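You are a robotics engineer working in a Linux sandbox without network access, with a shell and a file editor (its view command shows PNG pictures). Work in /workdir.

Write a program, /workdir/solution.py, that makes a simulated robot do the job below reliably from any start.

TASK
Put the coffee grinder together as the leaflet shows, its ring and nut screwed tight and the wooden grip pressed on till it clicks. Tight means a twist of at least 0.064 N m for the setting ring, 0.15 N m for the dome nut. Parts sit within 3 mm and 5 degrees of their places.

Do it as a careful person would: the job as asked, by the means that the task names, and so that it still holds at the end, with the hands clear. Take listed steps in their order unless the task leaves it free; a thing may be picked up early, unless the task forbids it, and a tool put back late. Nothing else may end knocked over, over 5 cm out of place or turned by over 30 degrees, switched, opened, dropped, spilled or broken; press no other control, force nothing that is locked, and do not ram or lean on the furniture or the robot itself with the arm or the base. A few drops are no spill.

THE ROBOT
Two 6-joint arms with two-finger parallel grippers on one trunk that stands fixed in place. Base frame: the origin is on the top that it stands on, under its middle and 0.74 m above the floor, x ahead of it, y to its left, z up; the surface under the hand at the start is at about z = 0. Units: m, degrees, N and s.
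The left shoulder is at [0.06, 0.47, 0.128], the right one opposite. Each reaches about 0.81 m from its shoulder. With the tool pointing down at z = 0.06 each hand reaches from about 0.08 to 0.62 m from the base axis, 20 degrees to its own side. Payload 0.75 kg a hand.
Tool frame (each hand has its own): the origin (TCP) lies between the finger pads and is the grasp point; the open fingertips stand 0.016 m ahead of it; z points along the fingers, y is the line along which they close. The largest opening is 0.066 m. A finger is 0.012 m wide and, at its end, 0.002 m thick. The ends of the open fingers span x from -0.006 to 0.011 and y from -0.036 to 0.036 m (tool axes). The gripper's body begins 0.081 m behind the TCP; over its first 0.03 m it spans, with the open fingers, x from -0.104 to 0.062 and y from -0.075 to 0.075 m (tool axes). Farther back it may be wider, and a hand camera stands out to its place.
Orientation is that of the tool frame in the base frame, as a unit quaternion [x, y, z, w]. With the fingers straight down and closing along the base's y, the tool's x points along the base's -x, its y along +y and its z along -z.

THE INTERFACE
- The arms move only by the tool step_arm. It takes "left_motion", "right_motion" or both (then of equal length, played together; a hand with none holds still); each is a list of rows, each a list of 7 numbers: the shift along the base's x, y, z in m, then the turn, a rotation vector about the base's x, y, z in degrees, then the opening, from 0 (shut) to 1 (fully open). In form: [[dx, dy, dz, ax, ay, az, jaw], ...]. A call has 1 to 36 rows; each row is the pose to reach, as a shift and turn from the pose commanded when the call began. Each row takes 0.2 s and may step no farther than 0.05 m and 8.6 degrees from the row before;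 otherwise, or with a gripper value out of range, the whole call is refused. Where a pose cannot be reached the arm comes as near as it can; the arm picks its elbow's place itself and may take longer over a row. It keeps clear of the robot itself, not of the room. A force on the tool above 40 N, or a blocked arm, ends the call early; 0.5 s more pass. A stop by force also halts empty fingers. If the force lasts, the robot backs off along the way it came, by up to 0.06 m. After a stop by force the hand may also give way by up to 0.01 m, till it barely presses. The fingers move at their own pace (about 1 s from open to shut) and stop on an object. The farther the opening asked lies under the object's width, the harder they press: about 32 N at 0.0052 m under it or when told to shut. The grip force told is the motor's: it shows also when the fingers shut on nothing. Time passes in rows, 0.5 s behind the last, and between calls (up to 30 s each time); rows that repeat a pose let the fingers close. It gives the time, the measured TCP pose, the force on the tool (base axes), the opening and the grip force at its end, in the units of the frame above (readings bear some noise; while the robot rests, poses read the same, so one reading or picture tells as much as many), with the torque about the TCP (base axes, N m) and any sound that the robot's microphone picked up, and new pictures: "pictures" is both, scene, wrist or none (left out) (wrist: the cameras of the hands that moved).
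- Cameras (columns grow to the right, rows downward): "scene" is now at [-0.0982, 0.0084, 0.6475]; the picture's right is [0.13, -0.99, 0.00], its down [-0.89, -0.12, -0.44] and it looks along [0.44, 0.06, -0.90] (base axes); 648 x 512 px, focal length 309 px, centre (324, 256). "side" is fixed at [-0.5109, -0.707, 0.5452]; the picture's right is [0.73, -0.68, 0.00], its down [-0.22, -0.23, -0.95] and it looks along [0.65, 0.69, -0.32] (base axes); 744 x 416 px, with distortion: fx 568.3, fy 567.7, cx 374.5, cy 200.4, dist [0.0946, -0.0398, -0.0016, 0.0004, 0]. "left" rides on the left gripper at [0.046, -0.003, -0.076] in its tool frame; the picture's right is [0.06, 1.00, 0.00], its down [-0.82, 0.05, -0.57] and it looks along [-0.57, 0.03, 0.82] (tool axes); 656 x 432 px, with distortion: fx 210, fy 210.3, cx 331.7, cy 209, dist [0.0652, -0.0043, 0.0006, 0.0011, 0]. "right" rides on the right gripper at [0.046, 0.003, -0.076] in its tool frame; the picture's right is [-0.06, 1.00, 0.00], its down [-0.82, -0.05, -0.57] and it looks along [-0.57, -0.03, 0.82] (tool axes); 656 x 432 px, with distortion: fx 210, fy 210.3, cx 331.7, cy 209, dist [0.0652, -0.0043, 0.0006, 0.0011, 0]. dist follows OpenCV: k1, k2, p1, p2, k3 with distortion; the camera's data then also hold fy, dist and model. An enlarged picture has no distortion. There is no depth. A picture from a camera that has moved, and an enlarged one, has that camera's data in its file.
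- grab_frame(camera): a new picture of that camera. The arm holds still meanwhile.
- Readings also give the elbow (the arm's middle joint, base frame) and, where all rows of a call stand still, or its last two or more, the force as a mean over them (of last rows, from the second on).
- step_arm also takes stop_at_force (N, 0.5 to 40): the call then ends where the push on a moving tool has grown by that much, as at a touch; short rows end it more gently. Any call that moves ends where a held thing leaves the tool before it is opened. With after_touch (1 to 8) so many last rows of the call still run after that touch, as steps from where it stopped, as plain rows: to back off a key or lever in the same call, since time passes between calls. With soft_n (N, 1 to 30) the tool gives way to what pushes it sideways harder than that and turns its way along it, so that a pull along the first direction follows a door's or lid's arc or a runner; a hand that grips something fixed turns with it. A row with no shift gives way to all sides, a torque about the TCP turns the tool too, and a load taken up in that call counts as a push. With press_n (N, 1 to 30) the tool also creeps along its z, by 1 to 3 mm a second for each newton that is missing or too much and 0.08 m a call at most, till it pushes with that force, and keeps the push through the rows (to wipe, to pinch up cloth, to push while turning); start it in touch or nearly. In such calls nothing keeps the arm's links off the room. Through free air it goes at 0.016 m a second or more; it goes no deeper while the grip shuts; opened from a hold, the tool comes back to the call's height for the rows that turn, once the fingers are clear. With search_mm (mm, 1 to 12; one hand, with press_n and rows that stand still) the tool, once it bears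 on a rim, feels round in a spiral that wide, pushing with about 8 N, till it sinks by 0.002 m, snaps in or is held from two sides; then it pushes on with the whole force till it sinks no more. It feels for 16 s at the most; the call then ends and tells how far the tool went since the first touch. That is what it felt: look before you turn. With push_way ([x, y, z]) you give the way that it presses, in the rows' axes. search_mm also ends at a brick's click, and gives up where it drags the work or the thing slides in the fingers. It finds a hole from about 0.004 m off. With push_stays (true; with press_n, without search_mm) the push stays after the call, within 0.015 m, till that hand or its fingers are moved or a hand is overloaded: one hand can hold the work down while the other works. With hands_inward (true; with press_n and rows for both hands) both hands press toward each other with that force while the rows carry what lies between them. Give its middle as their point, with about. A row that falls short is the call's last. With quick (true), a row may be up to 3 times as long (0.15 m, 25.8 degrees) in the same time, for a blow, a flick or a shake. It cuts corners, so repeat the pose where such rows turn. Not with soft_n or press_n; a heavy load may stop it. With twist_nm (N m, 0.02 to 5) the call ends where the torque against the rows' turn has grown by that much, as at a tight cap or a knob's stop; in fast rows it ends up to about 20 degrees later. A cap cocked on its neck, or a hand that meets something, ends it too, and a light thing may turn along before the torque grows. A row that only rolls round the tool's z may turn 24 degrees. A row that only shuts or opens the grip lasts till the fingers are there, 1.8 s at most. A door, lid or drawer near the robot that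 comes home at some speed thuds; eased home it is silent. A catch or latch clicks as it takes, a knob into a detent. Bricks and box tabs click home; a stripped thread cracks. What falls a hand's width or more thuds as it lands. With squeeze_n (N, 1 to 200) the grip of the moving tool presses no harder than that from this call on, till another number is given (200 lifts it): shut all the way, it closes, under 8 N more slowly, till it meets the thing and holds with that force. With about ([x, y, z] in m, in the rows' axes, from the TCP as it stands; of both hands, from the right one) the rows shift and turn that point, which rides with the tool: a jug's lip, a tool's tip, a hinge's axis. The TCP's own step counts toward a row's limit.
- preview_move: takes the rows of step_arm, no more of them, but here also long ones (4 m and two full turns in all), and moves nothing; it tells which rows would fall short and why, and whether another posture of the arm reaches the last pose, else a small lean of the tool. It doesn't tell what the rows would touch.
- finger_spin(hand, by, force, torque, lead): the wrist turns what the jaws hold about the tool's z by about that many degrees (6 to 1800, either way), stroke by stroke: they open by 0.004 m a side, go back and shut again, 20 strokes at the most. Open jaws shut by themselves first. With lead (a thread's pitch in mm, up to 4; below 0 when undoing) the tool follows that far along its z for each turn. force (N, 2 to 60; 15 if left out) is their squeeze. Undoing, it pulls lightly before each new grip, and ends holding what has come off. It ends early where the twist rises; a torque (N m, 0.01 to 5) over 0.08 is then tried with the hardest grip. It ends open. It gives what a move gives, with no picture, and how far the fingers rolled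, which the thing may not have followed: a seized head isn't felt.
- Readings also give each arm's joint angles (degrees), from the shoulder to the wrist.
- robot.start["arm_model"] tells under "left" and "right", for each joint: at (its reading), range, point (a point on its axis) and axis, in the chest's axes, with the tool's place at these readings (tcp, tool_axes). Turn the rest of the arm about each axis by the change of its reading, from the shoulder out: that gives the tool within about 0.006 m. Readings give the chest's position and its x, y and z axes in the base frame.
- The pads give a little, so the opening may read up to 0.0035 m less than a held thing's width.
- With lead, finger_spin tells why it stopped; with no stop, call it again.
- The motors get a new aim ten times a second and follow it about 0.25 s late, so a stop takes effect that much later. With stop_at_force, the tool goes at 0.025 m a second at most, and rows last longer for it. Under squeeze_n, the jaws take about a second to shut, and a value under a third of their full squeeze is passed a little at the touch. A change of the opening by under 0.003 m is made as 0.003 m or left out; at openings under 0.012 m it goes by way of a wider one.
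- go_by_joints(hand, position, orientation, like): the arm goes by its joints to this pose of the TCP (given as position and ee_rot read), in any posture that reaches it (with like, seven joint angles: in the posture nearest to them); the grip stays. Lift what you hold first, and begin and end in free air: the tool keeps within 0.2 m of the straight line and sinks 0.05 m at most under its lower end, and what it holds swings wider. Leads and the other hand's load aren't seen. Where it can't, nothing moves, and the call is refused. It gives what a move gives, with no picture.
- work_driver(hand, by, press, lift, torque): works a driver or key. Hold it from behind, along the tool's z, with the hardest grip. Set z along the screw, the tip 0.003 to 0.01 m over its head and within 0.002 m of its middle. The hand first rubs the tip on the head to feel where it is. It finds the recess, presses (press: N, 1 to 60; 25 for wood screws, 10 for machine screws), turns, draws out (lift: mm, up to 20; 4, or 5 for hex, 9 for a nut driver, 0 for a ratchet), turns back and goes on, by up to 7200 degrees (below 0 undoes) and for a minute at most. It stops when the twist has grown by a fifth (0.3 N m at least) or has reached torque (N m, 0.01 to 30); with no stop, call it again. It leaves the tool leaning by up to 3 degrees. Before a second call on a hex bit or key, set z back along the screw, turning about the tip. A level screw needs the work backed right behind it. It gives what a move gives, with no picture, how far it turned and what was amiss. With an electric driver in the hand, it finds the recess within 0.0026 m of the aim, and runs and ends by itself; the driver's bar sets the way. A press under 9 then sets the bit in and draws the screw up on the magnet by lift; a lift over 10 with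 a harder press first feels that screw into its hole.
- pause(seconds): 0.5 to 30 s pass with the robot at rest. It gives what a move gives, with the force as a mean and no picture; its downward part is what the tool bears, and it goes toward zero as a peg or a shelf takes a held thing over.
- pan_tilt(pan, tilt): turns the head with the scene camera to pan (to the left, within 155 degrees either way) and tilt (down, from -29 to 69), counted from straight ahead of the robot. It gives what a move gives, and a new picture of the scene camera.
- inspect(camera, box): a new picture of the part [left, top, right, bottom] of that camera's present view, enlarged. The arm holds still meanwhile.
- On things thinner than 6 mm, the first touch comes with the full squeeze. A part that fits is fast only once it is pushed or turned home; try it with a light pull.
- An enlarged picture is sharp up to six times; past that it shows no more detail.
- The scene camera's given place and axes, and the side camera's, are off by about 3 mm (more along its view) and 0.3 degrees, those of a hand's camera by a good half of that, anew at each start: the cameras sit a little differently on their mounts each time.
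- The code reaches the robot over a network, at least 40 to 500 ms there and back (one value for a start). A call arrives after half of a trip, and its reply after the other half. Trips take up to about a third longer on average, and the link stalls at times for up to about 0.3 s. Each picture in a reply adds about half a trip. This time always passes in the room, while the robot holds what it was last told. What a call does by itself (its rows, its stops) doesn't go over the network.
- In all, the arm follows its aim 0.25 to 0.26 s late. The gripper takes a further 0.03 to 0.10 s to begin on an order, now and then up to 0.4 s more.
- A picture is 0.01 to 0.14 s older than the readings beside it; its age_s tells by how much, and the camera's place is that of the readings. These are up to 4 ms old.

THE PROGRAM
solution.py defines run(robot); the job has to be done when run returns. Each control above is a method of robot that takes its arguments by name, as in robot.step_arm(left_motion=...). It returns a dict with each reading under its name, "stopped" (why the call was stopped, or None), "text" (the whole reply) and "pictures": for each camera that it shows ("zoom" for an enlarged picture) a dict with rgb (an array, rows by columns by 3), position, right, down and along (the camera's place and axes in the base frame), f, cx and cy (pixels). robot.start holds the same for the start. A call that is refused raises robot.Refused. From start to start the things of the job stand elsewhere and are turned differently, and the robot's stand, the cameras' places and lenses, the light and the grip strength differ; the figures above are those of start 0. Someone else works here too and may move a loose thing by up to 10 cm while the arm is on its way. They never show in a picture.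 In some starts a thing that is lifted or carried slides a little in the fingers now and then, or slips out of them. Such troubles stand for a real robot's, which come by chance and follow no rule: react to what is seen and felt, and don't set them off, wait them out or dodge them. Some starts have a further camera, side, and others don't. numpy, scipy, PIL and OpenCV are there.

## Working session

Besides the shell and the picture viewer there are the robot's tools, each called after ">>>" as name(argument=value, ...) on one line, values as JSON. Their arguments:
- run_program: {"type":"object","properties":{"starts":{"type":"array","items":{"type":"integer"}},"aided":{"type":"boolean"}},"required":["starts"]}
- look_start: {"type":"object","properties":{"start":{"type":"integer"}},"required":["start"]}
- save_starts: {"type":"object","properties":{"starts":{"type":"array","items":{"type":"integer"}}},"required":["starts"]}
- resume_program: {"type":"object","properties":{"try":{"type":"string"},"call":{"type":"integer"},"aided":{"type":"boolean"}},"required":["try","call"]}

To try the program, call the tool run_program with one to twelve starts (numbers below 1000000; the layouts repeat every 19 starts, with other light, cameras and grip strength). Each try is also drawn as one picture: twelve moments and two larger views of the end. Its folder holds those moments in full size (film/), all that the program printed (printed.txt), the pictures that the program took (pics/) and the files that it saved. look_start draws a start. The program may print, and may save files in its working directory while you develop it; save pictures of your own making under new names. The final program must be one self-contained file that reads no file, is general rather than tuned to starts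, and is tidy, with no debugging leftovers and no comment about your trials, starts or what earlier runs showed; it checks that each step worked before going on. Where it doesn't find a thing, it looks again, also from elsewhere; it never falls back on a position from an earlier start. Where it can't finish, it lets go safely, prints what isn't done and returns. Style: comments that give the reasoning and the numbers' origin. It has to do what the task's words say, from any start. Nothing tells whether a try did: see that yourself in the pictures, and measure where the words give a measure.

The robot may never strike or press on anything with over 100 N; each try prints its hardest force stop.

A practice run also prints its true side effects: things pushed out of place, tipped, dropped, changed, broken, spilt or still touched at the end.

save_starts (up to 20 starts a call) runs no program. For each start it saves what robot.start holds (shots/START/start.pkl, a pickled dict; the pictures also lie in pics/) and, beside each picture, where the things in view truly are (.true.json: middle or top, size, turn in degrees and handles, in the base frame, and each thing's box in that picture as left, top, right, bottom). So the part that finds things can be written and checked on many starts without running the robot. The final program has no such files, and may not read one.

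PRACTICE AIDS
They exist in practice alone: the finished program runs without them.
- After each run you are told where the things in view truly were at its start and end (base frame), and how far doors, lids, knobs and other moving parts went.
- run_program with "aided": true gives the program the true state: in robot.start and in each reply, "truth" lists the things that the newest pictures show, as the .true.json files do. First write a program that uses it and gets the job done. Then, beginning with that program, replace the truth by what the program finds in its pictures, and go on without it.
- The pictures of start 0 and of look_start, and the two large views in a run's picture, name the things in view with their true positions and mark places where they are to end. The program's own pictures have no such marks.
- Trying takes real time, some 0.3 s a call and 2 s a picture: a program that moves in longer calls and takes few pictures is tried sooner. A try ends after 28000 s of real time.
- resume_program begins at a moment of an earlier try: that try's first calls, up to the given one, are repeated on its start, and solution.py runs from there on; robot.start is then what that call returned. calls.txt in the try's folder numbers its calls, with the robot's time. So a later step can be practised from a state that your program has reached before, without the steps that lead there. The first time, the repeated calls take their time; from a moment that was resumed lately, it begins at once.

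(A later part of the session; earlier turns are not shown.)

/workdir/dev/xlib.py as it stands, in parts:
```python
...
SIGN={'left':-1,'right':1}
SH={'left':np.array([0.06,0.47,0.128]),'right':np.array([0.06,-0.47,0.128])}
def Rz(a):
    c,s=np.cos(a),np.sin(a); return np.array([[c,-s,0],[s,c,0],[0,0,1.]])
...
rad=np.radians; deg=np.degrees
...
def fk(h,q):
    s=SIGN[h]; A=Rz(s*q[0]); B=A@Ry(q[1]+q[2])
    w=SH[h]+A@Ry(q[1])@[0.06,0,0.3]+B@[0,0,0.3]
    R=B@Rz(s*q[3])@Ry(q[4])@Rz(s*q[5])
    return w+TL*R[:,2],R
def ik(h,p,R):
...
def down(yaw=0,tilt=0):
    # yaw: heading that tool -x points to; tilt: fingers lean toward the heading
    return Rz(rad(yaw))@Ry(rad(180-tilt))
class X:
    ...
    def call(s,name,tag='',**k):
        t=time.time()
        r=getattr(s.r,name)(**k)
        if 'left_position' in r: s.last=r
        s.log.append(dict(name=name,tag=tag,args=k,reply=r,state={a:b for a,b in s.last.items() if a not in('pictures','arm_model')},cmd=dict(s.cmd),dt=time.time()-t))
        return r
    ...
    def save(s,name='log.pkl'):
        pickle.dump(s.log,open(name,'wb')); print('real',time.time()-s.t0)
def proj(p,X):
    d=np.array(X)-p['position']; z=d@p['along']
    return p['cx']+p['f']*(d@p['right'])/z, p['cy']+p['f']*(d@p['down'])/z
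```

```bash
cd /workdir/dev; cat > a1.py <<'EOF'
from xlib import *
import sys
np.set_printoptions(precision=2,suppress=True,linewidth=200)
L=pickle.load(open(sys.argv[1],'rb')); h='left'
for e in L:
    st=e['state']; p=np.array(st[h+'_position']); R=Rot.from_quat(st[h+'_ee_rot']).as_matrix()
    q=st[h+'_joint angles']; q=np.array([q[0],q[1],q[3],q[4],q[5],q[6]])
    qc=deg(ik(h,*e['cmd'][h])); qr=deg(ik(h,p,R))
    print(f"{e['tag']:6s}{e['dt']:.1f}",Rz(rad(45))@(p-[0.33,0.2,0.2])*1000,'err',qr-qc,'F',st[h+'_contact_force'], (fk(h,rad(q))[0]-p)*1000 if e['tag'] in('go','s0') else '')
EOF
python3 a1.py ../runs/004_start0/log.pkl
```

```text
go    1.3 [-0.28 -0.28  6.8 ] err [-0.32 -0.41 -0.77  0.7   0.77 -0.03] F [0.0, -1.0, 1.6] [ 0.12 -0.34 -0.29]
pause 1.7 [-0.28 -0.    5.7 ] err [-0.37 -0.4  -0.58  0.7   0.57 -0.23] F [-0.9, -0.3, 2.5] 
pause 3.4 [-0.64  0.35  4.4 ] err [-0.41 -0.28 -0.48  0.68  0.61 -0.23] F [0.4, 0.1, 1.4] 
s1    1.6 [-0.64  0.35  4.3 ] err [-0.41 -0.47 -0.22  0.68  0.54 -0.23] F [-0.7, 1.0, 1.7] 
s2    0.8 [-0.57  0.28  4.1 ] err [-0.4  -0.65  0.04  0.68  0.45 -0.22] F [-0.7, 0.8, -0.2] 
s3    0.9 [-0.57  0.28  4.  ] err [-0.4  -0.84  0.31  0.68  0.38 -0.22] F [-2.1, 2.0, -0.7] 
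s4    1.0 [-0.14  0.14  3.3 ] err [-0.4  -0.87  0.48  0.72  0.34 -0.22] F [-3.2, 2.8, -1.2] 
s6    0.8 [0.64 0.21 1.6 ] err [-0.4  -0.91  0.87  0.7   0.25 -0.22] F [-4.1, 3.8, -2.2] 
s8    1.0 [3.18 0.07 1.9 ] err [-0.39 -0.98  0.91  0.72  0.02 -0.21] F [-4.6, 4.1, -2.4] 
s10   1.4 [5.23 0.28 2.1 ] err [-0.39 -1.05  0.96  0.68 -0.07 -0.21] F [-4.9, 4.4, -2.9] 
s12   0.6 [7.99 0.21 1.2 ] err [-0.38 -0.89  0.94  0.68 -0.2  -0.2 ] F [-4.7, 4.4, -3.1] 
s11   0.6 [8.13 0.21 1.3 ] err [-0.38 -0.67  0.63  0.68 -0.11 -0.2 ] F [-2.5, 3.0, -2.4] 
s10   0.9 [8.27 0.21 1.4 ] err [-0.38 -0.45  0.33  0.68 -0.03 -0.2 ] F [-1.3, 0.7, -0.4] 
s9    0.9 [8.13 0.21 1.4 ] err [-0.38 -0.29  0.11  0.68  0.02 -0.2 ] F [-0.3, 0.1, 1.1] 
s8    0.9 [8.06 0.28 1.2 ] err [-0.41 -0.04 -0.18  0.72  0.17 -0.23] F [-0.2, -0.9, 0.4] 
s6    0.7 [ 5.23  0.14 -2.2 ] err [-0.36  0.36 -0.04  0.67  0.4  -0.18] F [3.3, -3.8, 2.5] 
s4    1.5 [ 2.97  0.14 -5.6 ] err [-0.37  0.78  0.08  0.67  0.48 -0.19] F [5.0, -4.9, 2.5] 
s2    0.8 [ 0.99  0.28 -7.3 ] err [-0.38  0.98  0.15  0.65  0.46 -0.21] F [4.9, -5.3, 2.1] 
s0    0.8 [-0.35  0.07 -7.5 ] err [-0.35  1.11  0.03  0.65  0.45 -0.18] F [5.0, -4.9, 1.1] [ 0.22  0.   -0.66]
s-2   0.9 [-2.19 -0.07 -7.4 ] err [-0.33  1.14 -0.02  0.65  0.47 -0.16] F [4.7, -5.5, 1.2] 
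s-4   0.8 [-3.18  0.07 -7.6 ] err [-0.35  1.34 -0.23  0.65  0.48 -0.18] F [5.2, -5.2, 2.4] 
s0    0.7 [-2.9   0.07 -7.2 ] err [-0.39  0.52  0.73  0.71  0.19 -0.22] F [-2.1, 1.8, -3.4] [ 0.33 -0.13 -0.06]
s1    1.1 [-2.69  0.14 -6.7 ] err [-0.25  0.55  0.59  0.71  0.3  -0.08] F [-1.6, 1.2, -2.4] 
s2    0.6 [-2.62  0.21 -6.4 ] err [-0.08  0.49  0.61  0.67  0.23  0.09] F [-1.1, 1.1, -3.1] 
s3    0.8 [-2.55  2.12 -6.5 ] err [-0.22  0.51  0.61  0.66  0.22 -0.05] F [-0.1, 0.0, -1.8] 
s4    0.7 [-2.47  2.76 -6.3 ] err [-0.2   0.42  0.68  0.73  0.09 -0.08] F [-0.4, -0.3, -1.5] 
s6    0.7 [-2.47  5.02 -5.7 ] err [-0.23  0.41  0.58  0.72  0.21 -0.22] F [-1.0, 0.1, -2.1] 
s8    0.6 [-2.12  7.35 -5.7 ] err [-0.26  0.41  0.58  0.67  0.11 -0.24] F [-1.3, 0.8, -3.0] 
s10   1.2 [-2.19  8.27 -5.4 ] err [-0.1   0.39  0.55  0.67  0.16 -0.08] F [-0.6, 1.7, -3.2] 
s12   0.7 [-2.26 10.61 -5.1 ] err [-0.15  0.37  0.51  0.66  0.22  0.03] F [-1.2, 1.4, -2.3] 
s11   0.6 [-2.12 10.61 -4.8 ] err [-0.28  0.33  0.51  0.62  0.15 -0.1 ] F [-2.4, 0.9, -4.2] 
s10   0.7 [-2.33 10.68 -4.4 ] err [-0.44  0.29  0.49  0.62  0.22 -0.26] F [-1.3, 0.9, -1.0] 
s9    0.7 [-2.26 10.47 -4.2 ] err [-0.55  0.3   0.43  0.62  0.26 -0.38] F [0.7, 0.2, -0.4] 
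s8    0.6 [-1.91  9.26 -4.4 ] err [-0.52  0.37  0.38  0.62  0.24 -0.35] F [2.2, -1.7, -0.3] 
s6    1.1 [-1.7   7.21 -4.1 ] err [-0.52  0.4   0.28  0.63  0.3  -0.34] F [-0.3, -0.4, -1.3] 
s4    0.7 [-1.84  6.22 -3.9 ] err [-0.72  0.34  0.32  0.74  0.28 -0.56] F [1.5, -1.2, -0.2] 
s2    0.9 [-1.84  4.24 -3.8 ] err [-0.73  0.33  0.31  0.74  0.3  -0.56] F [2.2, -2.6, -0.4] 
s0    0.8 [-1.98  1.84 -3.8 ] err [-0.67  0.3   0.35  0.75  0.28 -0.5 ] F [0.0, -0.2, -1.0] [ 0.09 -0.5  -0.07]
s-2   0.7 [-1.7  -0.57 -3.8 ] err [-0.61  0.35  0.29  0.75  0.29 -0.44] F [0.0, 0.1, -0.6] 
s-4   0.7 [-1.63 -3.89 -3.6 ] err [-0.41  0.36  0.24  0.76  0.32 -0.25] F [-0.3, 1.2, -1.3] 
s0    1.4 [-1.56 -1.7  -3.5 ] err [-0.14  0.37  0.2   0.76  0.35  0.03] F [0.3, -2.1, -0.9] [ 0.22 -0.32  0.14]
s1    0.7 [-1.48 -1.63 -3.3 ] err [-0.15  0.4   0.32  0.76  0.21  0.02] F [-1.2, 0.3, -2.6] 
s2    0.9 [-1.98 -1.56 -3.  ] err [-0.11  0.34  0.53  0.65  0.1   0.07] F [-2.7, 1.7, -4.2] 
s3    0.7 [-1.98 -1.7  -2.6 ] err [-0.09  0.35  0.64  0.65 -0.01  0.09] F [-1.8, 0.9, -3.2] 
s4    0.8 [-2.33 -1.48 -2.  ] err [-0.14  0.35  0.71  0.69  0.02 -0.01] F [-1.5, 1.5, -3.8] 
s6    0.9 [-2.47 -1.06 -0.3 ] err [-0.2   0.32  0.8   0.69 -0.05 -0.07] F [-1.4, 1.1, -3.9] 
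s8    1.3 [-2.26 -0.85  1.9 ] err [-0.24  0.36  0.72  0.69  0.   -0.09] F [-2.8, 2.1, -3.5] 
s10   0.6 [-2.19 -0.21  4.2 ] err [-0.33  0.36  0.66  0.69  0.06 -0.18] F [-1.4, 1.7, -3.1] 
s12   0.8 [-2.26 -0.28  5.8 ] err [-0.32  0.34  0.76  0.69 -0.02 -0.17] F [-3.0, 1.6, -2.9] 
s11   0.8 [-2.12 -0.28  6.  ] err [-0.32  0.36  0.51  0.69  0.21 -0.17] F [0.5, -0.7, -0.7] 
s10   0.8 [-2.12 -0.28  6.1 ] err [-0.3   0.28  0.4   0.65  0.3  -0.14] F [1.7, -2.1, 0.3] 
s9    0.7 [-1.77 -0.35  6.1 ] err [-0.34  0.31  0.17  0.75  0.45 -0.19] F [2.4, -2.6, 1.8] 
s8    1.3 [-1.34 -0.35  6.3 ] err [-0.32  0.31 -0.06  0.71  0.58 -0.13] F [3.0, -3.0, 3.6] 
s6    0.8 [-0.85 -0.28  6.1 ] err [-0.34  0.21 -0.29  0.73  0.64 -0.19] F [2.7, -3.1, 2.6] 
s4    0.8 [-0.99 -0.42  3.3 ] err [-0.29  0.3  -0.24  0.67  0.66 -0.14] F [3.1, -2.6, 2.3] 
s2    0.8 [-1.13 -0.    1.  ] err [-0.38  0.18 -0.03  0.73  0.42 -0.25] F [3.6, -3.7, 2.4] 
s0    0.8 [-1.48 -0.35 -0.6 ] err [-0.33  0.1  -0.01  0.73  0.48 -0.2 ] F [2.6, -2.7, 2.3] [ 0.91 -0.09 -0.01]
s-2   0.8 [-1.48 -0.21 -3.1 ] err [-0.32  0.21 -0.05  0.67  0.56 -0.19] F [3.3, -2.4, 2.0] 
s-4   1.4 [-0.85 -0.14 -4.  ] err [-0.34  0.14 -0.18  0.69  0.5  -0.21] F [1.6, -2.1, 2.6] 
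s0    0.9 [-1.06 -0.07 -4.1 ] err [-0.35  0.17  0.57  0.69 -0.28 -0.22] F [1.1, -1.2, -1.2] [0.36 0.06 0.5 ]
r0.5  0.8 [-2.26  0.14 -3.9 ] err [-0.42  0.25  0.44  0.75  0.24 -0.64] F [-1.5, 2.5, -3.4] 
r1.0  0.6 [-2.26  0.28 -3.6 ] err [-0.5   0.21  0.43  0.86  0.24 -0.72] F [-1.9, 2.7, -3.0] 
r2.0  0.7 [-2.05  0.35 -3.5 ] err [-0.49  0.18  0.45  0.82  0.14 -0.98] F [3.9, -3.7, 1.9] 
r3.0  0.8 [-1.98  0.42 -3.6 ] err [-0.48  0.11  0.55  0.79 -0.01 -0.63] F [0.1, 0.7, -1.8] 
r4.0  1.3 [-1.98  0.71 -3.5 ] err [-0.47  0.14  0.5   0.69  0.06 -0.64] F [0.0, 1.6, -1.7] 
r3.5  0.9 [-1.91  0.64 -3.4 ] err [-0.46  0.15  0.46  0.69  0.08 -0.12] F [0.5, 0.2, -1.8] 
r3.0  1.0 [-1.98  0.71 -3.3 ] err [-0.47  0.14  0.46  0.69  0.1   0.  ] F [-0.2, -0.3, -0.6] 
r2.0  1.0 [-1.98 -0.28 -3.2 ] err [-0.45  0.15  0.43  0.94  0.14 -0.08] F [1.6, -0.8, 0.1] 
r1.0  0.9 [-1.98 -0.   -3.2 ] err [-0.41  0.11  0.47  0.78  0.08 -0.05] F [1.1, -0.2, 0.7] 
r0.0  0.8 [-1.98 -0.   -3.1 ] err [-0.35  0.15  0.41  0.67  0.16  0.18] F [-0.5, 1.4, -1.2] 
r-1.0 0.8 [-2.4 -0.  -2.9] err [-0.42  0.11  0.42  0.81  0.26 -0.28] F [-0.9, 1.1, -1.6] 
r0.0  1.4 [-2.33 -0.07 -2.8 ] err [-0.36  0.15  0.36  0.71  0.32 -0.34] F [-0.6, 2.2, -0.8] 
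rx0.5 0.8 [-2.33  0.07 -2.7 ] err [-0.29  0.06  0.45  0.53  0.19 -0.1 ] F [0.8, 0.1, -0.1] 
rx1.0 0.8 [-2.33  0.49 -2.6 ] err [-0.36  0.08  0.4   0.53  0.25 -0.32] F [0.5, -0.6, -0.2] 
rx2.0 0.9 [-2.26  0.14 -2.4 ] err [-0.35  0.05  0.42  0.61  0.21 -0.32] F [1.8, -2.1, 0.3] 
rx3.0 0.8 [-2.19 -0.21 -2.1 ] err [-0.23  0.06  0.35  0.48  0.28 -0.19] F [-1.0, 0.2, -2.0] 
rx4.0 0.9 [-2.26 -0.42 -1.8 ] err [-0.19  0.02  0.35  0.45  0.29 -0.04] F [-1.0, 0.8, -1.2] 
rx3.5 1.5 [-2.19 -0.35 -1.7 ] err [-0.46  0.04  0.32  0.95  0.33 -0.35] F [1.4, 0.1, 0.5] 
rx3.0 0.9 [-2.55  0.99 -2.1 ] err [-0.49  0.04  0.37  0.62  0.35 -0.35] F [0.0, 0.3, -1.3] 
rx2.0 1.0 [-2.55  0.99 -2.1 ] err [-0.69  0.05  0.37  1.01  0.36 -0.58] F [-0.8, 2.0, -1.7] 
rx1.0 0.7 [-2.55  0.99 -2.1 ] err [-0.75  0.04  0.38  1.15  0.34 -0.66] F [-0.6, 0.7, -2.4] 
rx0.0 0.7 [-2.55  0.71 -2.1 ] err [-0.59  0.04  0.36  0.92  0.34 -0.43] F [1.2, -0.9, 1.0] 
rx-1.00.7 [-2.55  0.57 -2.1 ] err [-0.66  0.09  0.28  1.1   0.44 -0.51] F [-0.5, 0.3, -1.5] 
rx0.0 1.5 [-2.62 -0.64 -2.  ] err [-0.18 -0.03  0.43  0.52  0.26 -0.03] F [0.5, -0.4, -0.4] 
      1.2 [-2.62 -0.64 -2.  ] err [-0.18 -0.03  0.43  0.52  0.26 -0.03] F [0.5, -0.4, -0.4] 
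      1.1 [-2.62 -0.64 -2.  ] err [-0.18 -0.03  0.43  0.52  0.26 -0.03] F [0.5, -0.4, -0.4] 
      1.0 [-2.62 -0.64 -2.  ] err [-0.18 -0.03  0.43  0.52  0.26 -0.03] F [0.5, -0.4, -0.4] 
```

```bash
cd /workdir/dev; cat >> xlib.py <<'EOF'
def mount(x,h):
    p,R=np.array(x.r.start[h+'_position']),Rot.from_quat(x.r.start[h+'_ee_rot']).as_matrix()
    c=x.r.start['pictures'][h]
    return R.T@(c['position']-p), R.T@np.column_stack([c['right'],c['down'],c['along']])
def goq(x,h,p,R,jaw=None,tag='',via=None,**k):
    # joint-space interpolation
    p0,R0=x.cmd[h]; q0=ik(h,p0,R0); q1=ik(h,np.array(p,float),R)
    if q1 is None: print('no ik',tag); return None
    if jaw is not None: x.jaw[h]=jaw
    n=1
    while True:
        P=[fk(h,q0+(q1-q0)*i/n) for i in range(n+1)]
        if all(np.linalg.norm(a[0]-b[0])<0.04 and Rot.from_matrix(a[1].T@b[1]).magnitude()<rad(8.3) for a,b in zip(P,P[1:])): break
        n+=1
    P=P[1:]
    while P:
        p0,R0=x.cmd[h]; C=P[:20]; P=P[20:]
        rows=[[*map(float,a-p0),*map(float,Rot.from_matrix(b@R0.T).as_rotvec(degrees=True)),x.jaw[h]] for a,b in C]
        x.cmd[h]=C[-1]
        r=x.call('step_arm',tag=tag,**{h+'_motion':rows},**({} if P else k))
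        if r['stopped'] or 'reach' in r['text']: print('!!',tag,r['stopped'],[l for l in r['text'].split('\n') if 'reach' in l])
    return r
EOF
cat > e2.py <<'EOF'
def run(robot):
    x=X(robot)
    T={t['name']:t for t in robot.start['truth']} if isinstance(robot.start['truth'],list) else None
    if T is None: print(robot.start['truth']); return
    def view(h,name,c,tilt,roll,dist,dh=0,margin=1.25):
        mp,mR=mount(x,h); c=np.array(c,float)
        hd=deg(np.arctan2(*(c-SH[h])[1::-1]))+dh
        R=down(hd,tilt)@Rz(rad(roll))
        p=c-dist*(R@mR[:,2])-R@mp
        if ik(h,p,R) is None: print('no ik',name,tilt,roll); return
        p0,R0=x.cmd[h]
        if p0[2]<0.19 and ik(h,np.r_[p0[:2],0.2],R0) is not None: goq(x,h,np.r_[p0[:2],0.2],R0)
        if p[2]<0.19 and ik(h,np.r_[p[:2],0.2],R) is not None: goq(x,h,np.r_[p[:2],0.2],R)
        goq(x,h,p,R,tag=name)
        x.call('pause',seconds=0.5)
        r=x.call('grab_frame',camera=h,tag=name)
        b=[t for t in r['truth'] if t['name']==name]
        if not b or 'box' not in b[0]: print('unseen',name,b); return
        l,t,rr,bb=b[0]['box']; u,v=(l+rr)/2,(t+bb)/2
        w=max((rr-l)*margin,(bb-t)*margin*656/432,110)/2; hh=w*432/656
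        box=[int(max(0,u-w)),int(max(0,v-hh)),int(min(656,u+w)),int(min(432,v+hh))]
        x.call('inspect',camera=h,box=box,tag=name)
    C=lambda n:T[n]['centre']
    goq(x,'right',[0.25,-0.4,0.28],down(20))
    h='left'
    view(h,'grinder body',C('grinder body'),35,170,0.22)
    view(h,'grinder body',C('grinder body'),25,0,0.22,dh=40)
    view(h,'copper hopper',C('copper hopper'),35,170,0.18)
    view(h,'copper hopper',C('copper hopper'),40,0,0.2)
    view(h,'setting ring',C('setting ring'),35,170,0.15)
    view(h,'setting ring',C('setting ring'),20,0,0.16)
    view(h,'grounds drawer',C('grounds drawer'),35,170,0.18)
    view(h,'dome nut',C('dome nut'),25,0,0.16)
    view(h,'wooden grip',C('wooden grip'),30,0,0.16)
    view(h,'ring burr',C('ring burr'),-10,0,0.15)
    goq(x,'left',[0.3,0.4,0.28],down(-20))
    h='right'
    view(h,'burr shaft',C('burr shaft'),40,0,0.2)
    view(h,'star washer',C('star washer'),30,0,0.16,dh=20)
    view(h,'star washer',C('star washer'),35,170,0.15)
    view(h,'spring',C('spring'),25,0,0.16,dh=-30)
    view(h,'crank',C('crank'),35,170,0.17)
    view(h,'crank',C('crank'),30,0,0.17)
    x.save()
EOF
cat xlib.py e2.py > ../solution.py
```

```text
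(no output)
```

>>> run_program(starts=[0], aided=true)

```text
start 0: the program ran to its end; ended at 162 s after 93 calls; force stops 1, the hardest at 42 N; side effects: none; picture: runs/005_start0/film.png
truly, at the start (base frame, m): grinder body middle [0.351, 0.108, 0.049], turned -63.0 degrees; grounds drawer middle [0.215, 0.287, 0.02], turned 30.0 degrees; ring burr middle [0.082, 0.331, 0.012], turned -63.0 degrees; burr shaft middle [0.332, -0.161, 0.075], turned -104.0 degrees; spring middle [0.458, -0.105, 0.012], turned 55.0 degrees; copper hopper middle [0.408, 0.33, 0.03], turned -23.0 degrees; star washer middle [0.287, -0.093, 0.02], turned -104.0 degrees; spacer middle [0.526, 0.054, 0.007], turned -111.0 degrees; crank middle [0.15, -0.034, 0.013], turned -118.0 degrees; setting ring middle [0.411, 0.229, 0.007], turned 106.0 degrees; dome nut middle [0.22, 0.182, 0.01], turned 87.0 degrees; wooden grip middle [0.179, 0.1, 0.018], turned 140.0 degrees; parts board middle [0.26, -0.118, 0.015], turned -104.0 degrees; grinder leaflet middle [0.593, 0.327, 0.133], turned -88.0 degrees; blue pane middle [0.25, -0.407, 0.046], turned -90.0 degrees; leaf pane middle [0.335, -0.407, 0.046], turned -90.0 degrees
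truly, at the end (base frame, m): grinder body middle [0.324, 0.185, 0.049], turned -56.0 degrees; grounds drawer middle [0.215, 0.287, 0.02], turned 30.0 degrees; ring burr middle [0.082, 0.331, 0.012], turned -63.0 degrees; burr shaft middle [0.331, -0.161, 0.075], turned -104.0 degrees; spring middle [0.458, -0.105, 0.012], turned 55.0 degrees; copper hopper middle [0.408, 0.33, 0.03], turned -23.0 degrees; star washer middle [0.287, -0.093, 0.02], turned -104.0 degrees; spacer middle [0.526, 0.054, 0.007], turned -111.0 degrees; crank middle [0.15, -0.034, 0.013], turned -118.0 degrees; dome nut middle [0.22, 0.182, 0.01], turned 87.0 degrees; wooden grip middle [0.179, 0.1, 0.018], turned 140.0 degrees; parts board middle [0.26, -0.118, 0.015], turned -104.0 degrees; blue pane middle [0.25, -0.407, 0.046], turned -90.0 degrees; leaf pane middle [0.335, -0.407, 0.046], turned -90.0 degrees; pane rack middle [0.335, -0.45, 0.01], turned -90.0 degrees; tulip pane middle [0.25, -0.493, 0.046], turned -90.0 degrees
ow 4 (row 4: joint 6 at its end (1 is at the shoulder); short by 0.002 m and 6.0 degrees)']
unseen grounds drawer [{'name': 'grounds drawer', 'centre': [0.215, 0.287, 0.02], 'size': [0.06, 0.113, 0.04], 'yaw': 30.0, 'tilt': 0, 'foot_top_z': [0.0, 0.04]}]
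!!  None ['left hand out of reach, approached as far as the arm can: row 4 (row 4: joint 6 at its end (1 is at the shoulder); short by 0.003 m and 8.0 degrees)']
unseen dome nut [{'name': 'dome nut', 'centre': [0.22, 0.182, 0.01], 'size': [0.026, 0.026, 0.019], 'yaw': 87.0, 'tilt': 0, 'foot_top_z': [0.0, 0.019]}]
unseen wooden grip [{'name': 'wooden grip', 'centre': [0.179, 0.1, 0.018], 'size': [0.031, 0.031, 0.036], 'yaw': 140.0, 'tilt': 0, 'foot_top_z': [0.0, 0.036]}]
!!  None ["left hand out of reach, approached as far as the arm can: row 6 (row 6: the arm would meet the robot's body; short by 0.018 m and 3.0 degrees)"]
!! ring burr None ["left hand out of reach, approached as far as the arm can: row 1 (row 1: the arm would meet the robot's body; short by 0.033 m and 0.0 degrees)"]
unseen ring burr [{'name': 'ring burr', 'centre': [0.082, 0.331, 0.012], 'size': [0.059, 0.046, 0.024], 'yaw': -63.0, 'tilt': 0, 'foot_top_z': [0.0, 0.024]}]
!!  None ['left hand out of reach, approached as far as the arm can: row 8 (row 8: joint 5 at its end (1 is at the shoulder); short by 0.017 m and 3.0 degrees)']
unseen burr shaft [{'name': 'burr shaft', 'centre': [0.332, -0.161, 0.075], 'size': [0.03, 0.03, 0.134], 'yaw': -104.0, 'tilt': 0, 'foot_top_z': [0.008, 0.142]}]
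unseen star washer [{'name': 'star washer', 'centre': [0.287, -0.093, 0.02], 'size': [0.028, 0.028, 0.004], 'yaw': -104.0, 'tilt': 0, 'foot_top_z': [0.018, 0.022]}]
unseen star washer [{'name': 'star washer', 'centre': [0.287, -0.093, 0.02], 'size': [0.028, 0.028, 0.004], 'yaw': -104.0, 'tilt': 0, 'foot_top_z': [0.018, 0.022]}]
unseen spring [{'name': 'spring', 'centre': [0.458, -0.105, 0.012], 'size': [0.016, 0.016, 0.024], 'yaw': 55.0, 'tilt': 0, 'foot_top_z': [0.0, 0.024]}]
!!  None ["right hand out of reach, approached as far as the arm can: row 14 (row 14: the arm would meet the robot's body; short by 0.016 m and 7.0 degrees)"]
unseen crank [{'name': 'crank', 'centre': [0.15, -0.034, 0.013], 'size': [0.108, 0.024, 0.025], 'yaw': -118.0, 'tilt': 0, 'foot_top_z': [0.0, 0.025]}]
unseen crank [{'name': 'crank', 'centre': [0.15, -0.034, 0.013], 'size': [0.108, 0.024, 0.025], 'yaw': -118.0, 'tilt': 0, 'foot_top_z': [0.0, 0.025]}]
real 194.42088961601257
```

```bash
cd /workdir; cut -c1-220 runs/005_start0/printed.txt | grep -v unseen | head -20; python3 - <<'EOF'
from PIL import Image, ImageDraw
import glob
fs=[f for f in sorted(glob.glob('runs/005_start0/pics/*.png')) if '000_' not in f]
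W=Image.new('RGB',(400*4,264*4))
for i,f in enumerate(fs[:16]):
    im=Image.open(f).resize((400,264)); ImageDraw.Draw(im).text((4,4),f[-14:],fill=(255,0,0)); W.paste(im,((i%4)*400,(i//4)*264))
W.save('pics/a.png')
EOF
```

```text
!! setting ring stopped in row 5 (left hand): the force on the tool passed its limit at 42 N (the readings are from after the stop); the commanded pose is now the measured one []
!! grounds drawer None ['left hand out of reach, approached as far as the arm can: row 4 (row 4: joint 6 at its end (1 is at the shoulder); short by 0.002 m and 6.0 degrees)']
!!  None ['left hand out of reach, approached as far as the arm can: row 4 (row 4: joint 6 at its end (1 is at the shoulder); short by 0.003 m and 8.0 degrees)']
!!  None ["left hand out of reach, approached as far as the arm can: row 6 (row 6: the arm would meet the robot's body; short by 0.018 m and 3.0 degrees)"]
!! ring burr None ["left hand out of reach, approached as far as the arm can: row 1 (row 1: the arm would meet the robot's body; short by 0.033 m and 0.0 degrees)"]
!!  None ['left hand out of reach, approached as far as the arm can: row 8 (row 8: joint 5 at its end (1 is at the shoulder); short by 0.017 m and 3.0 degrees)']
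!!  None ["right hand out of reach, approached as far as the arm can: row 14 (row 14: the arm would meet the robot's body; short by 0.016 m and 7.0 degrees)"]
real 194.42088961601257
```

View /workdir/pics/a.png

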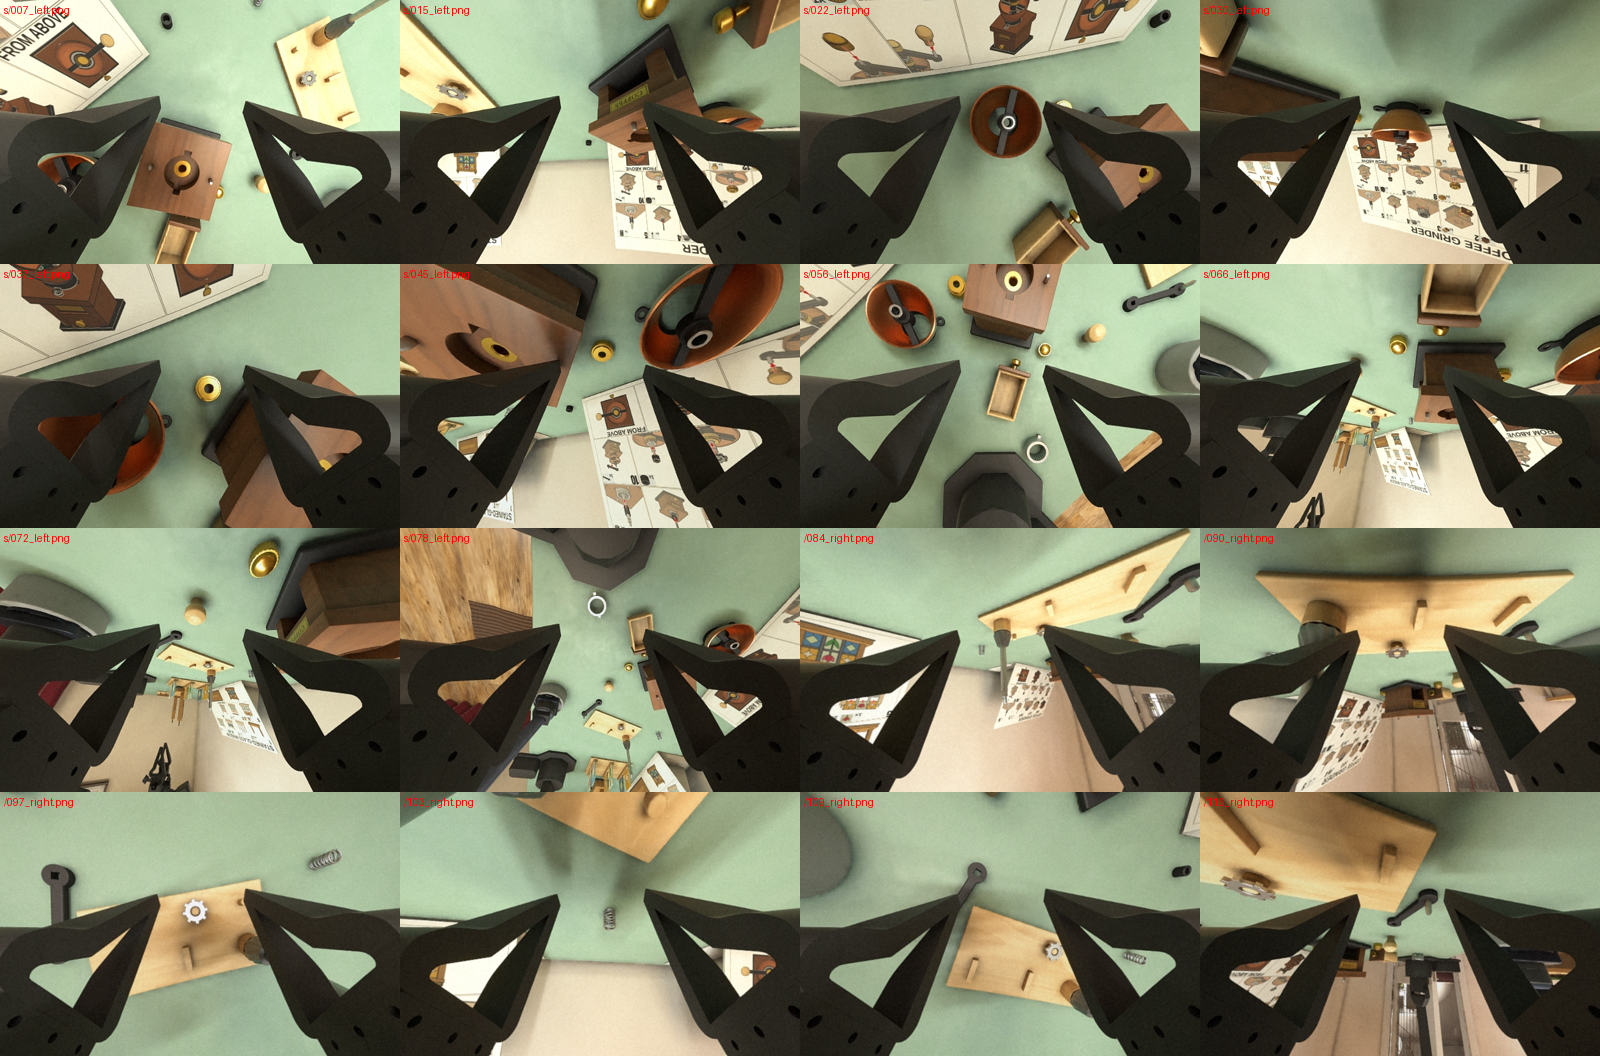

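```bash
cd /workdir/dev; cat > e3.py <<'EOF'
NAMES=['grinder body','grounds drawer','ring burr','burr shaft','spring','copper hopper','setting ring','star washer','spacer','crank','dome nut','wooden grip','parts board']
def run(robot):
    x=X(robot)
    T={t['name']:t for t in robot.start['truth']}
    def park(h):
        s=-SIGN[h]; hd=s*50
        goq(x,h,SH[h]+Rz(rad(hd))@[0.27,0,0.16],down(hd))
    park('left'); park('right')
    r=x.call('pan_tilt',pan=14,tilt=58,tag='base')
    T.update({t['name']:t for t in r['truth']})
    P=r['pictures']['scene']
    def zoom(cam,P,c,w,tag):
        H,W=P['rgb'].shape[:2]; u,v=proj(P,c); hh=w*H/W
        u=np.clip(u,w,W-w); v=np.clip(v,hh,H-hh)
        x.call('inspect',camera=cam,box=[int(u-w),int(v-hh),int(u+w),int(v+hh)],tag=tag)
    for n in NAMES:
        if n in T: zoom('scene',P,T[n]['centre'],54 if n!='parts board' else 80,n)
    # wrist views from a safe height
    for n,tilt in [('grinder body',0),('grinder body',20),('copper hopper',0),('setting ring',10),('grounds drawer',0),('ring burr',0),('dome nut',10),('wooden grip',10),('spacer',0),('spring',10),('crank',0),('star washer',0),('burr shaft',20)]:
        if n not in T: continue
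        c=np.array(T[n]['centre']); h='left' if c[1]>0 else 'right'
        mp,mR=mount(x,h)
        hd=deg(np.arctan2(*(c-SH[h])[1::-1]))
        R=down(hd,tilt)@Rz(rad(0 if tilt else 60))
        a=R@mR@[0,-0.25,1]; a/=np.linalg.norm(a)
        zt=0.135 if h=='left' and c[1]>0.05 else 0.175
        dist=(zt+(R@mp)[2]-c[2])/-a[2]
        p=c-dist*a-R@mp
        if ik(h,p,R) is None or np.hypot(*(p-SH[h])[:2])<0.2 or np.hypot(*p[:2])<0.15: print('skip',n); continue
        o='left' if h=='right' else 'right'
        if abs(x.cmd[o][0][1])<0.55: park(o)
        goq(x,h,p+[0,0,0.06],R); goq(x,h,p,R,tag=n)
        r=x.call('grab_frame',camera=h,tag=n+' full')
        zoom(h,r['pictures'][h],c,90 if n in('grinder body','copper hopper','grounds drawer','crank','burr shaft') else 55,n)
        goq(x,h,p+[0,0,0.06],R)
    park('left'); park('right')
    # the grippers look at each other
    goq(x,'left',[0.25,0.1,0.24],down(-90,20)); 
    goq(x,'right',[0.25,-0.16,0.24],down(90,55),pictures='both',tag='pair')
    x.call('grab_frame',camera='side',tag='pair') if 'side' in robot.start['pictures'] else None
    P=x.call('grab_frame',camera='scene',tag='pair')['pictures']['scene']
    zoom('scene',P,[0.25,0.12,0.32],110,'gripper')
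    x.save()
EOF
cat xlib.py e3.py > ../solution.py
```

```text
(no output)
```

>>> run_program(starts=[1,3,6,11,18,7], aided=true)

```text
start 1: the program ran to its end; ended at 105 s after 92 calls; force stops 0; side effects: none; picture: runs/006_start1/film.png
truly, at the start (base frame, m): grinder body middle [0.327, 0.189, 0.049], turned 117.0 degrees; grounds drawer middle [0.121, 0.075, 0.02], turned -103.0 degrees; ring burr middle [0.229, 0.522, 0.012], turned -5.0 degrees; burr shaft middle [0.422, -0.164, 0.075], turned -88.0 degrees; spring middle [0.492, -0.149, 0.012], turned 31.0 degrees; copper hopper middle [0.409, 0.399, 0.03], turned -21.0 degrees; star washer middle [0.36, -0.112, 0.02], turned -88.0 degrees; spacer middle [0.465, 0.231, 0.007], turned -154.0 degrees; crank middle [0.305, -0.219, 0.013], turned 11.0 degrees; setting ring middle [0.182, -0.012, 0.007], turned 6.0 degrees; dome nut middle [0.464, 0.005, 0.01], turned -117.0 degrees; wooden grip middle [0.432, 0.07, 0.018], turned 54.0 degrees; parts board middle [0.341, -0.142, 0.015], turned -88.0 degrees; grinder leaflet middle [0.605, 0.337, 0.133], turned -88.0 degrees; leaf pane middle [0.335, -0.407, 0.046], turned -90.0 degrees; amber pane middle [0.42, -0.407, 0.046], turned -90.0 degrees
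truly, at the end (base frame, m): grinder body middle [0.327, 0.189, 0.049], turned 117.0 degrees; grounds drawer middle [0.121, 0.075, 0.02], turned -103.0 degrees; ring burr middle [0.229, 0.522, 0.012], turned -5.0 degrees; burr shaft middle [0.422, -0.164, 0.075], turned -88.0 degrees; spring middle [0.492, -0.149, 0.012], turned 31.0 degrees; copper hopper middle [0.409, 0.399, 0.03], turned -21.0 degrees; star washer middle [0.36, -0.112, 0.02], turned -88.0 degrees; spacer middle [0.465, 0.231, 0.007], turned -154.0 degrees; crank middle [0.305, -0.219, 0.013], turned 11.0 degrees; setting ring middle [0.182, -0.012, 0.007], turned 6.0 degrees; dome nut middle [0.464, 0.005, 0.01], turned -117.0 degrees; wooden grip middle [0.432, 0.07, 0.018], turned 54.0 degrees; parts board middle [0.341, -0.142, 0.015], turned -88.0 degrees; blue pane middle [0.25, -0.407, 0.046], turned -90.0 degrees; leaf pane middle [0.335, -0.407, 0.046], turned -90.0 degrees; amber pane middle [0.42, -0.407, 0.046], turned -90.0 degrees
!!  None ["left hand out of reach, approached as far as the arm can: row 4 (row 4: the arm would meet the robot's body; short by 0.004 m and 1.0 degrees)"]
skip ring burr
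real 169.41452503204346

start 3: the program ran to its end; ended at 108 s after 79 calls; force stops 0; side effects: none; picture: runs/006_start3/film.png
truly, at the start (base frame, m): grinder body middle [0.216, 0.126, 0.049], turned -86.0 degrees; grounds drawer middle [0.154, 0.274, 0.02], turned -70.0 degrees; ring burr middle [0.019, 0.301, 0.012], turned -138.0 degrees; burr shaft middle [0.243, -0.251, 0.075], turned -96.0 degrees; spring middle [0.358, -0.155, 0.012], turned 144.0 degrees; copper hopper middle [0.353, 0.216, 0.03], turned 6.0 degrees; star washer middle [0.189, -0.19, 0.02], turned -96.0 degrees; spacer middle [0.08, 0.033, 0.007], turned -161.0 degrees; crank middle [0.461, -0.201, 0.013], turned 4.0 degrees; setting ring middle [0.341, 0.044, 0.007], turned 52.0 degrees; dome nut middle [0.129, 0.003, 0.01], turned -83.0 degrees; wooden grip middle [0.254, -0.027, 0.018], turned 82.0 degrees; parts board middle [0.166, -0.217, 0.015], turned -96.0 degrees; grinder leaflet middle [0.559, 0.29, 0.133], turned -90.0 degrees; leaf pane middle [0.285, -0.457, 0.046], turned -90.0 degrees; amber pane middle [0.37, -0.457, 0.046], turned -90.0 degrees
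truly, at the end (base frame, m): grinder body middle [0.216, 0.126, 0.049], turned -86.0 degrees; grounds drawer middle [0.154, 0.274, 0.02], turned -70.0 degrees; ring burr middle [0.019, 0.301, 0.012], turned -138.0 degrees; burr shaft middle [0.243, -0.251, 0.075], turned -96.0 degrees; spring middle [0.358, -0.155, 0.012], turned 144.0 degrees; copper hopper middle [0.353, 0.216, 0.03], turned 6.0 degrees; star washer middle [0.189, -0.19, 0.02], turned -96.0 degrees; spacer middle [0.08, 0.033, 0.007], turned -161.0 degrees; crank middle [0.461, -0.201, 0.013], turned 4.0 degrees; setting ring middle [0.341, 0.044, 0.007], turned 52.0 degrees; dome nut middle [0.129, 0.003, 0.01], turned -83.0 degrees; wooden grip middle [0.254, -0.027, 0.018], turned 82.0 degrees; parts board middle [0.166, -0.217, 0.015], turned -96.0 degrees; leaf pane middle [0.285, -0.457, 0.046], turned -90.0 degrees; blue pane middle [0.2, -0.457, 0.046], turned -90.0 degrees; amber pane middle [0.37, -0.457, 0.046], turned -90.0 degrees
skip ring burr
skip dome nut
skip spacer
real 176.25840520858765

start 6: the program ran to its end; ended at 92 s after 88 calls; force stops 0; side effects: none; picture: runs/006_start6/film.png
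truly, at the start (base frame, m): grinder body middle [0.267, 0.018, 0.049], turned -100.0 degrees; grounds drawer middle [0.285, 0.328, 0.02], turned 107.0 degrees; ring burr middle [0.429, 0.253, 0.012], turned -69.0 degrees; burr shaft middle [0.415, -0.275, 0.075], turned -90.0 degrees; spring middle [0.196, -0.172, 0.012], turned 51.0 degrees; copper hopper middle [0.318, 0.171, 0.03], turned 76.0 degrees; star washer middle [0.355, -0.22, 0.02], turned -90.0 degrees; spacer middle [0.394, -0.061, 0.007], turned 173.0 degrees; crank middle [0.308, -0.352, 0.013], turned 14.0 degrees; setting ring middle [0.179, 0.26, 0.007], turned 90.0 degrees; dome nut middle [0.348, -0.089, 0.01], turned 86.0 degrees; wooden grip middle [0.13, -0.159, 0.018], turned 75.0 degrees; parts board middle [0.335, -0.25, 0.015], turned -90.0 degrees; grinder leaflet middle [0.598, 0.2, 0.133], turned -86.0 degrees; leaf pane middle [0.335, -0.507, 0.046], turned -90.0 degrees; blue pane middle [0.25, -0.507, 0.046], turned -90.0 degrees
truly, at the end (base frame, m): grinder body middle [0.267, 0.018, 0.049], turned -100.0 degrees; grounds drawer middle [0.285, 0.328, 0.02], turned 107.0 degrees; ring burr middle [0.429, 0.253, 0.012], turned -69.0 degrees; burr shaft middle [0.415, -0.275, 0.075], turned -90.0 degrees; spring middle [0.196, -0.172, 0.012], turned 51.0 degrees; copper hopper middle [0.318, 0.171, 0.03], turned 76.0 degrees; star washer middle [0.355, -0.22, 0.02], turned -90.0 degrees; spacer middle [0.394, -0.061, 0.007], turned 173.0 degrees; crank middle [0.308, -0.352, 0.013], turned 14.0 degrees; setting ring middle [0.179, 0.26, 0.007], turned 90.0 degrees; dome nut middle [0.348, -0.089, 0.01], turned 86.0 degrees; wooden grip middle [0.13, -0.159, 0.018],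 turned 75.0 degrees; parts board middle [0.335, -0.25, 0.015], turned -90.0 degrees; grinder leaflet middle [0.598, 0.2, 0.133], turned -86.0 degrees; blue pane middle [0.25, -0.507, 0.046], turned -90.0 degrees; leaf pane middle [0.335, -0.507, 0.046], turned -90.0 degrees
truly, parts that move: hall door turns from 0 (shut) to 100 (open) degrees: 69 at the start, 69 to 69 on the way, 69 at the end; hall door handle turns from 0 (shut) to 40 (open) degrees: -0 at the start, -0 to -0 on the way, -0 at the end
skip setting ring
!!  None ["right hand out of reach, approached as far as the arm can: row 6 (row 6: the arm would meet the robot's body; short by 0.005 m and 1.0 degrees)"]
!! wooden grip None ["right hand out of reach, approached as far as the arm can: row 1 (row 1: the arm would meet the robot's body; short by 0.024 m and 0.0 degrees)"]
!!  None ["right hand out of reach, approached as far as the arm can: row 2 (row 2: the arm would meet the robot's body; short by 0.014 m and 0.0 degrees)"]
!!  None ['right hand out of reach, approached as far as the arm can: row 10 (row 10: joint 5 at its end (1 is at the shoulder); short by 0.019 m and 5.0 degrees)']
real 164.7074954509735

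start 11: the program ran to its end; ended at 112 s after 93 calls; force stops 0; side effects: none; picture: runs/006_start11/film.png
truly, at the start (base frame, m): grinder body middle [0.292, 0.051, 0.049], turned 8.0 degrees; grounds drawer middle [0.119, 0.173, 0.02], turned -165.0 degrees; ring burr middle [0.258, 0.277, 0.012], turned -96.0 degrees; burr shaft middle [0.375, -0.218, 0.075], turned -93.0 degrees; spring middle [0.399, -0.098, 0.012], turned -177.0 degrees; copper hopper middle [0.376, 0.352, 0.03], turned -45.0 degrees; star washer middle [0.318, -0.16, 0.02], turned -93.0 degrees; spacer middle [0.27, -0.075, 0.007], turned 32.0 degrees; crank middle [0.165, 0.033, 0.013], turned 112.0 degrees; setting ring middle [0.325, 0.203, 0.007], turned 28.0 degrees; dome nut middle [0.264, -0.338, 0.01], turned -129.0 degrees; wooden grip middle [0.46, -0.057, 0.018], turned -180.0 degrees; parts board middle [0.296, -0.189, 0.015], turned -93.0 degrees; amber pane middle [0.37, -0.457, 0.046], turned -90.0 degrees; leaf pane middle [0.285, -0.457, 0.046], turned -90.0 degrees; grinder leaflet middle [0.559, 0.29, 0.133], turned -90.0 degrees
truly, at the end (base frame, m): grinder body middle [0.292, 0.051, 0.049], turned 8.0 degrees; grounds drawer middle [0.119, 0.173, 0.02], turned -165.0 degrees; ring burr middle [0.258, 0.277, 0.012], turned -96.0 degrees; burr shaft middle [0.375, -0.218, 0.075], turned -93.0 degrees; spring middle [0.399, -0.098, 0.012], turned -177.0 degrees; copper hopper middle [0.376, 0.352, 0.03], turned -45.0 degrees; star washer middle [0.318, -0.16, 0.02], turned -93.0 degrees; spacer middle [0.27, -0.075, 0.007], turned 32.0 degrees; crank middle [0.165, 0.033, 0.013], turned 112.0 degrees; setting ring middle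 [0.325, 0.203, 0.007], turned 28.0 degrees; dome nut middle [0.264, -0.338, 0.01], turned -129.0 degrees; wooden grip middle [0.46, -0.057, 0.018], turned -180.0 degrees; parts board middle [0.296, -0.189, 0.015], turned -93.0 degrees; leaf pane middle [0.285, -0.457, 0.046], turned -90.0 degrees; blue pane middle [0.2, -0.457, 0.046], turned -90.0 degrees; amber pane middle [0.37, -0.457, 0.046], turned -90.0 degrees
truly, parts that move: hall door handle turns from 0 (shut) to 40 (open) degrees: -0 at the start, -0 to -0 on the way, -0 at the end
skip dome nut
real 188.78625464439392

start 18: the program ran to its end; ended at 114 s after 92 calls; force stops 0; side effects: none; picture: runs/006_start18/film.png
truly, at the start (base frame, m): grinder body middle [0.314, 0.076, 0.049], turned 34.0 degrees; grounds drawer middle [0.039, 0.228, 0.02], turned 49.0 degrees; ring burr middle [0.305, 0.225, 0.012], turned -68.0 degrees; burr shaft middle [0.338, -0.29, 0.075], turned -119.0 degrees; spring middle [0.401, -0.069, 0.012], turned 59.0 degrees; copper hopper middle [0.34, 0.394, 0.03], turned -168.0 degrees; star washer middle [0.312, -0.212, 0.02], turned -119.0 degrees; spacer middle [0.454, -0.052, 0.007], turned -15.0 degrees; crank middle [0.259, -0.159, 0.021], turned -138.0 degrees; setting ring middle [0.187, 0.231, 0.007], turned -118.0 degrees; dome nut middle [0.121, -0.085, 0.01], turned -70.0 degrees; wooden grip middle [0.158, 0.024, 0.018], turned -140.0 degrees; parts board middle [0.28, -0.229, 0.015], turned -119.0 degrees; grinder leaflet middle [0.547, 0.26, 0.133], turned -90.0 degrees; leaf pane middle [0.285, -0.457, 0.046], turned -90.0 degrees; amber pane middle [0.37, -0.457, 0.046], turned -90.0 degrees
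truly, at the end (base frame, m): grinder body middle [0.314, 0.076, 0.049], turned 34.0 degrees; grounds drawer middle [0.039, 0.228, 0.02], turned 49.0 degrees; ring burr middle [0.305, 0.225, 0.012], turned -68.0 degrees; burr shaft middle [0.338, -0.29, 0.075], turned -119.0 degrees; spring middle [0.401, -0.069, 0.012], turned 59.0 degrees; copper hopper middle [0.34, 0.394, 0.03], turned -168.0 degrees; star washer middle [0.312, -0.212, 0.02], turned -119.0 degrees; spacer middle [0.454, -0.052, 0.007], turned -15.0 degrees; crank middle [0.259, -0.159, 0.021], turned -138.0 degrees; setting ring middle [0.187, 0.231, 0.007], turned -118.0 degrees; dome nut middle [0.121, -0.085, 0.01], turned -70.0 degrees; wooden grip middle [0.158, 0.024, 0.018], turned -140.0 degrees; parts board middle [0.28, -0.229, 0.015], turned -119.0 degrees; grinder leaflet middle [0.547, 0.26, 0.133], turned -90.0 degrees; leaf pane middle [0.285, -0.457, 0.046], turned -90.0 degrees; blue pane middle [0.2, -0.457, 0.046], turned -90.0 degrees
!!  None ["left hand out of reach, approached as far as the arm can: row 8 (row 8: the arm would meet the robot's body; short by 0.009 m and 8.0 degrees)"]
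!! grounds drawer None ["left hand out of reach, approached as far as the arm can: row 1 (row 1: the arm would meet the robot's body; short by 0.027 m and 0.0 degrees)"]
!!  None ["left hand out of reach, approached as far as the arm can: row 1 (row 1: the arm would meet the robot's body; short by 0.03 m and 0.0 degrees)"]
!!  None ["right hand out of reach, approached as far as the arm can: row 18 (row 18: the arm would meet the robot's body; short by 0.023 m and 4.0 degrees)"]
!! dome nut None ["right hand out of reach, approached as far as the arm can: row 1 (row 1: the arm would meet the robot's body; short by 0.01 m and 0.0 degrees)"]
skip spacer
real 192.90933227539062

start 7: the program ran to its end; ended at 100 s after 83 calls; force stops 0; side effects: none; picture: runs/006_start7/film.png
truly, at the start (base frame, m): grinder body middle [0.264, 0.134, 0.049], turned -19.0 degrees; grounds drawer middle [0.191, 0.281, 0.02], turned -105.0 degrees; ring burr middle [0.223, 0.455, 0.012], turned -177.0 degrees; burr shaft middle [0.496, -0.16, 0.075], turned -127.0 degrees; spring middle [0.283, 0.017, 0.012], turned 116.0 degrees; copper hopper middle [0.422, 0.289, 0.03], turned -32.0 degrees; star washer middle [0.481, -0.08, 0.02], turned -127.0 degrees; spacer middle [0.384, 0.068, 0.007], turned 165.0 degrees; crank middle [0.391, -0.117, 0.021], turned 66.0 degrees; setting ring middle [0.392, 0.186, 0.007], turned -143.0 degrees; dome nut middle [0.087, 0.062, 0.01], turned 144.0 degrees; wooden grip middle [0.402, -0.311, 0.018], turned -150.0 degrees; parts board middle [0.447, -0.092, 0.015], turned -127.0 degrees; grinder leaflet middle [0.609, 0.34, 0.133], turned -90.0 degrees; blue pane middle [0.25, -0.407, 0.046], turned -90.0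 degrees; leaf pane middle [0.335, -0.407, 0.046], turned -90.0 degrees
truly, at the end (base frame, m): grinder body middle [0.264, 0.134, 0.049], turned -19.0 degrees; grounds drawer middle [0.191, 0.281, 0.02], turned -105.0 degrees; ring burr middle [0.223, 0.455, 0.012], turned -177.0 degrees; burr shaft middle [0.496, -0.16, 0.075], turned -127.0 degrees; spring middle [0.283, 0.017, 0.012], turned 116.0 degrees; copper hopper middle [0.422, 0.289, 0.03], turned -32.0 degrees; star washer middle [0.481, -0.08, 0.02], turned -127.0 degrees; spacer middle [0.384, 0.068, 0.007], turned 165.0 degrees; crank middle [0.391, -0.117, 0.021], turned 66.0 degrees; setting ring middle [0.392, 0.186, 0.007], turned -143.0 degrees; dome nut middle [0.087, 0.062, 0.01], turned 144.0 degrees; wooden grip middle [0.402, -0.311, 0.018], turned -150.0 degrees; blue pane middle [0.25, -0.407, 0.046], turned -90.0 degrees; parts board middle [0.447, -0.092, 0.015], turned -127.0 degrees; leaf pane middle [0.335, -0.407, 0.046], turned -90.0 degrees; amber pane middle [0.42, -0.407, 0.046], turned -90.0 degrees
truly, parts that move: hall door handle turns from 0 (shut) to 40 (open) degrees: -0 at the start, -0 to -0 on the way, -0 at the end
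skip ring burr
skip dome nut
skip star washer
real 159.12183475494385
```

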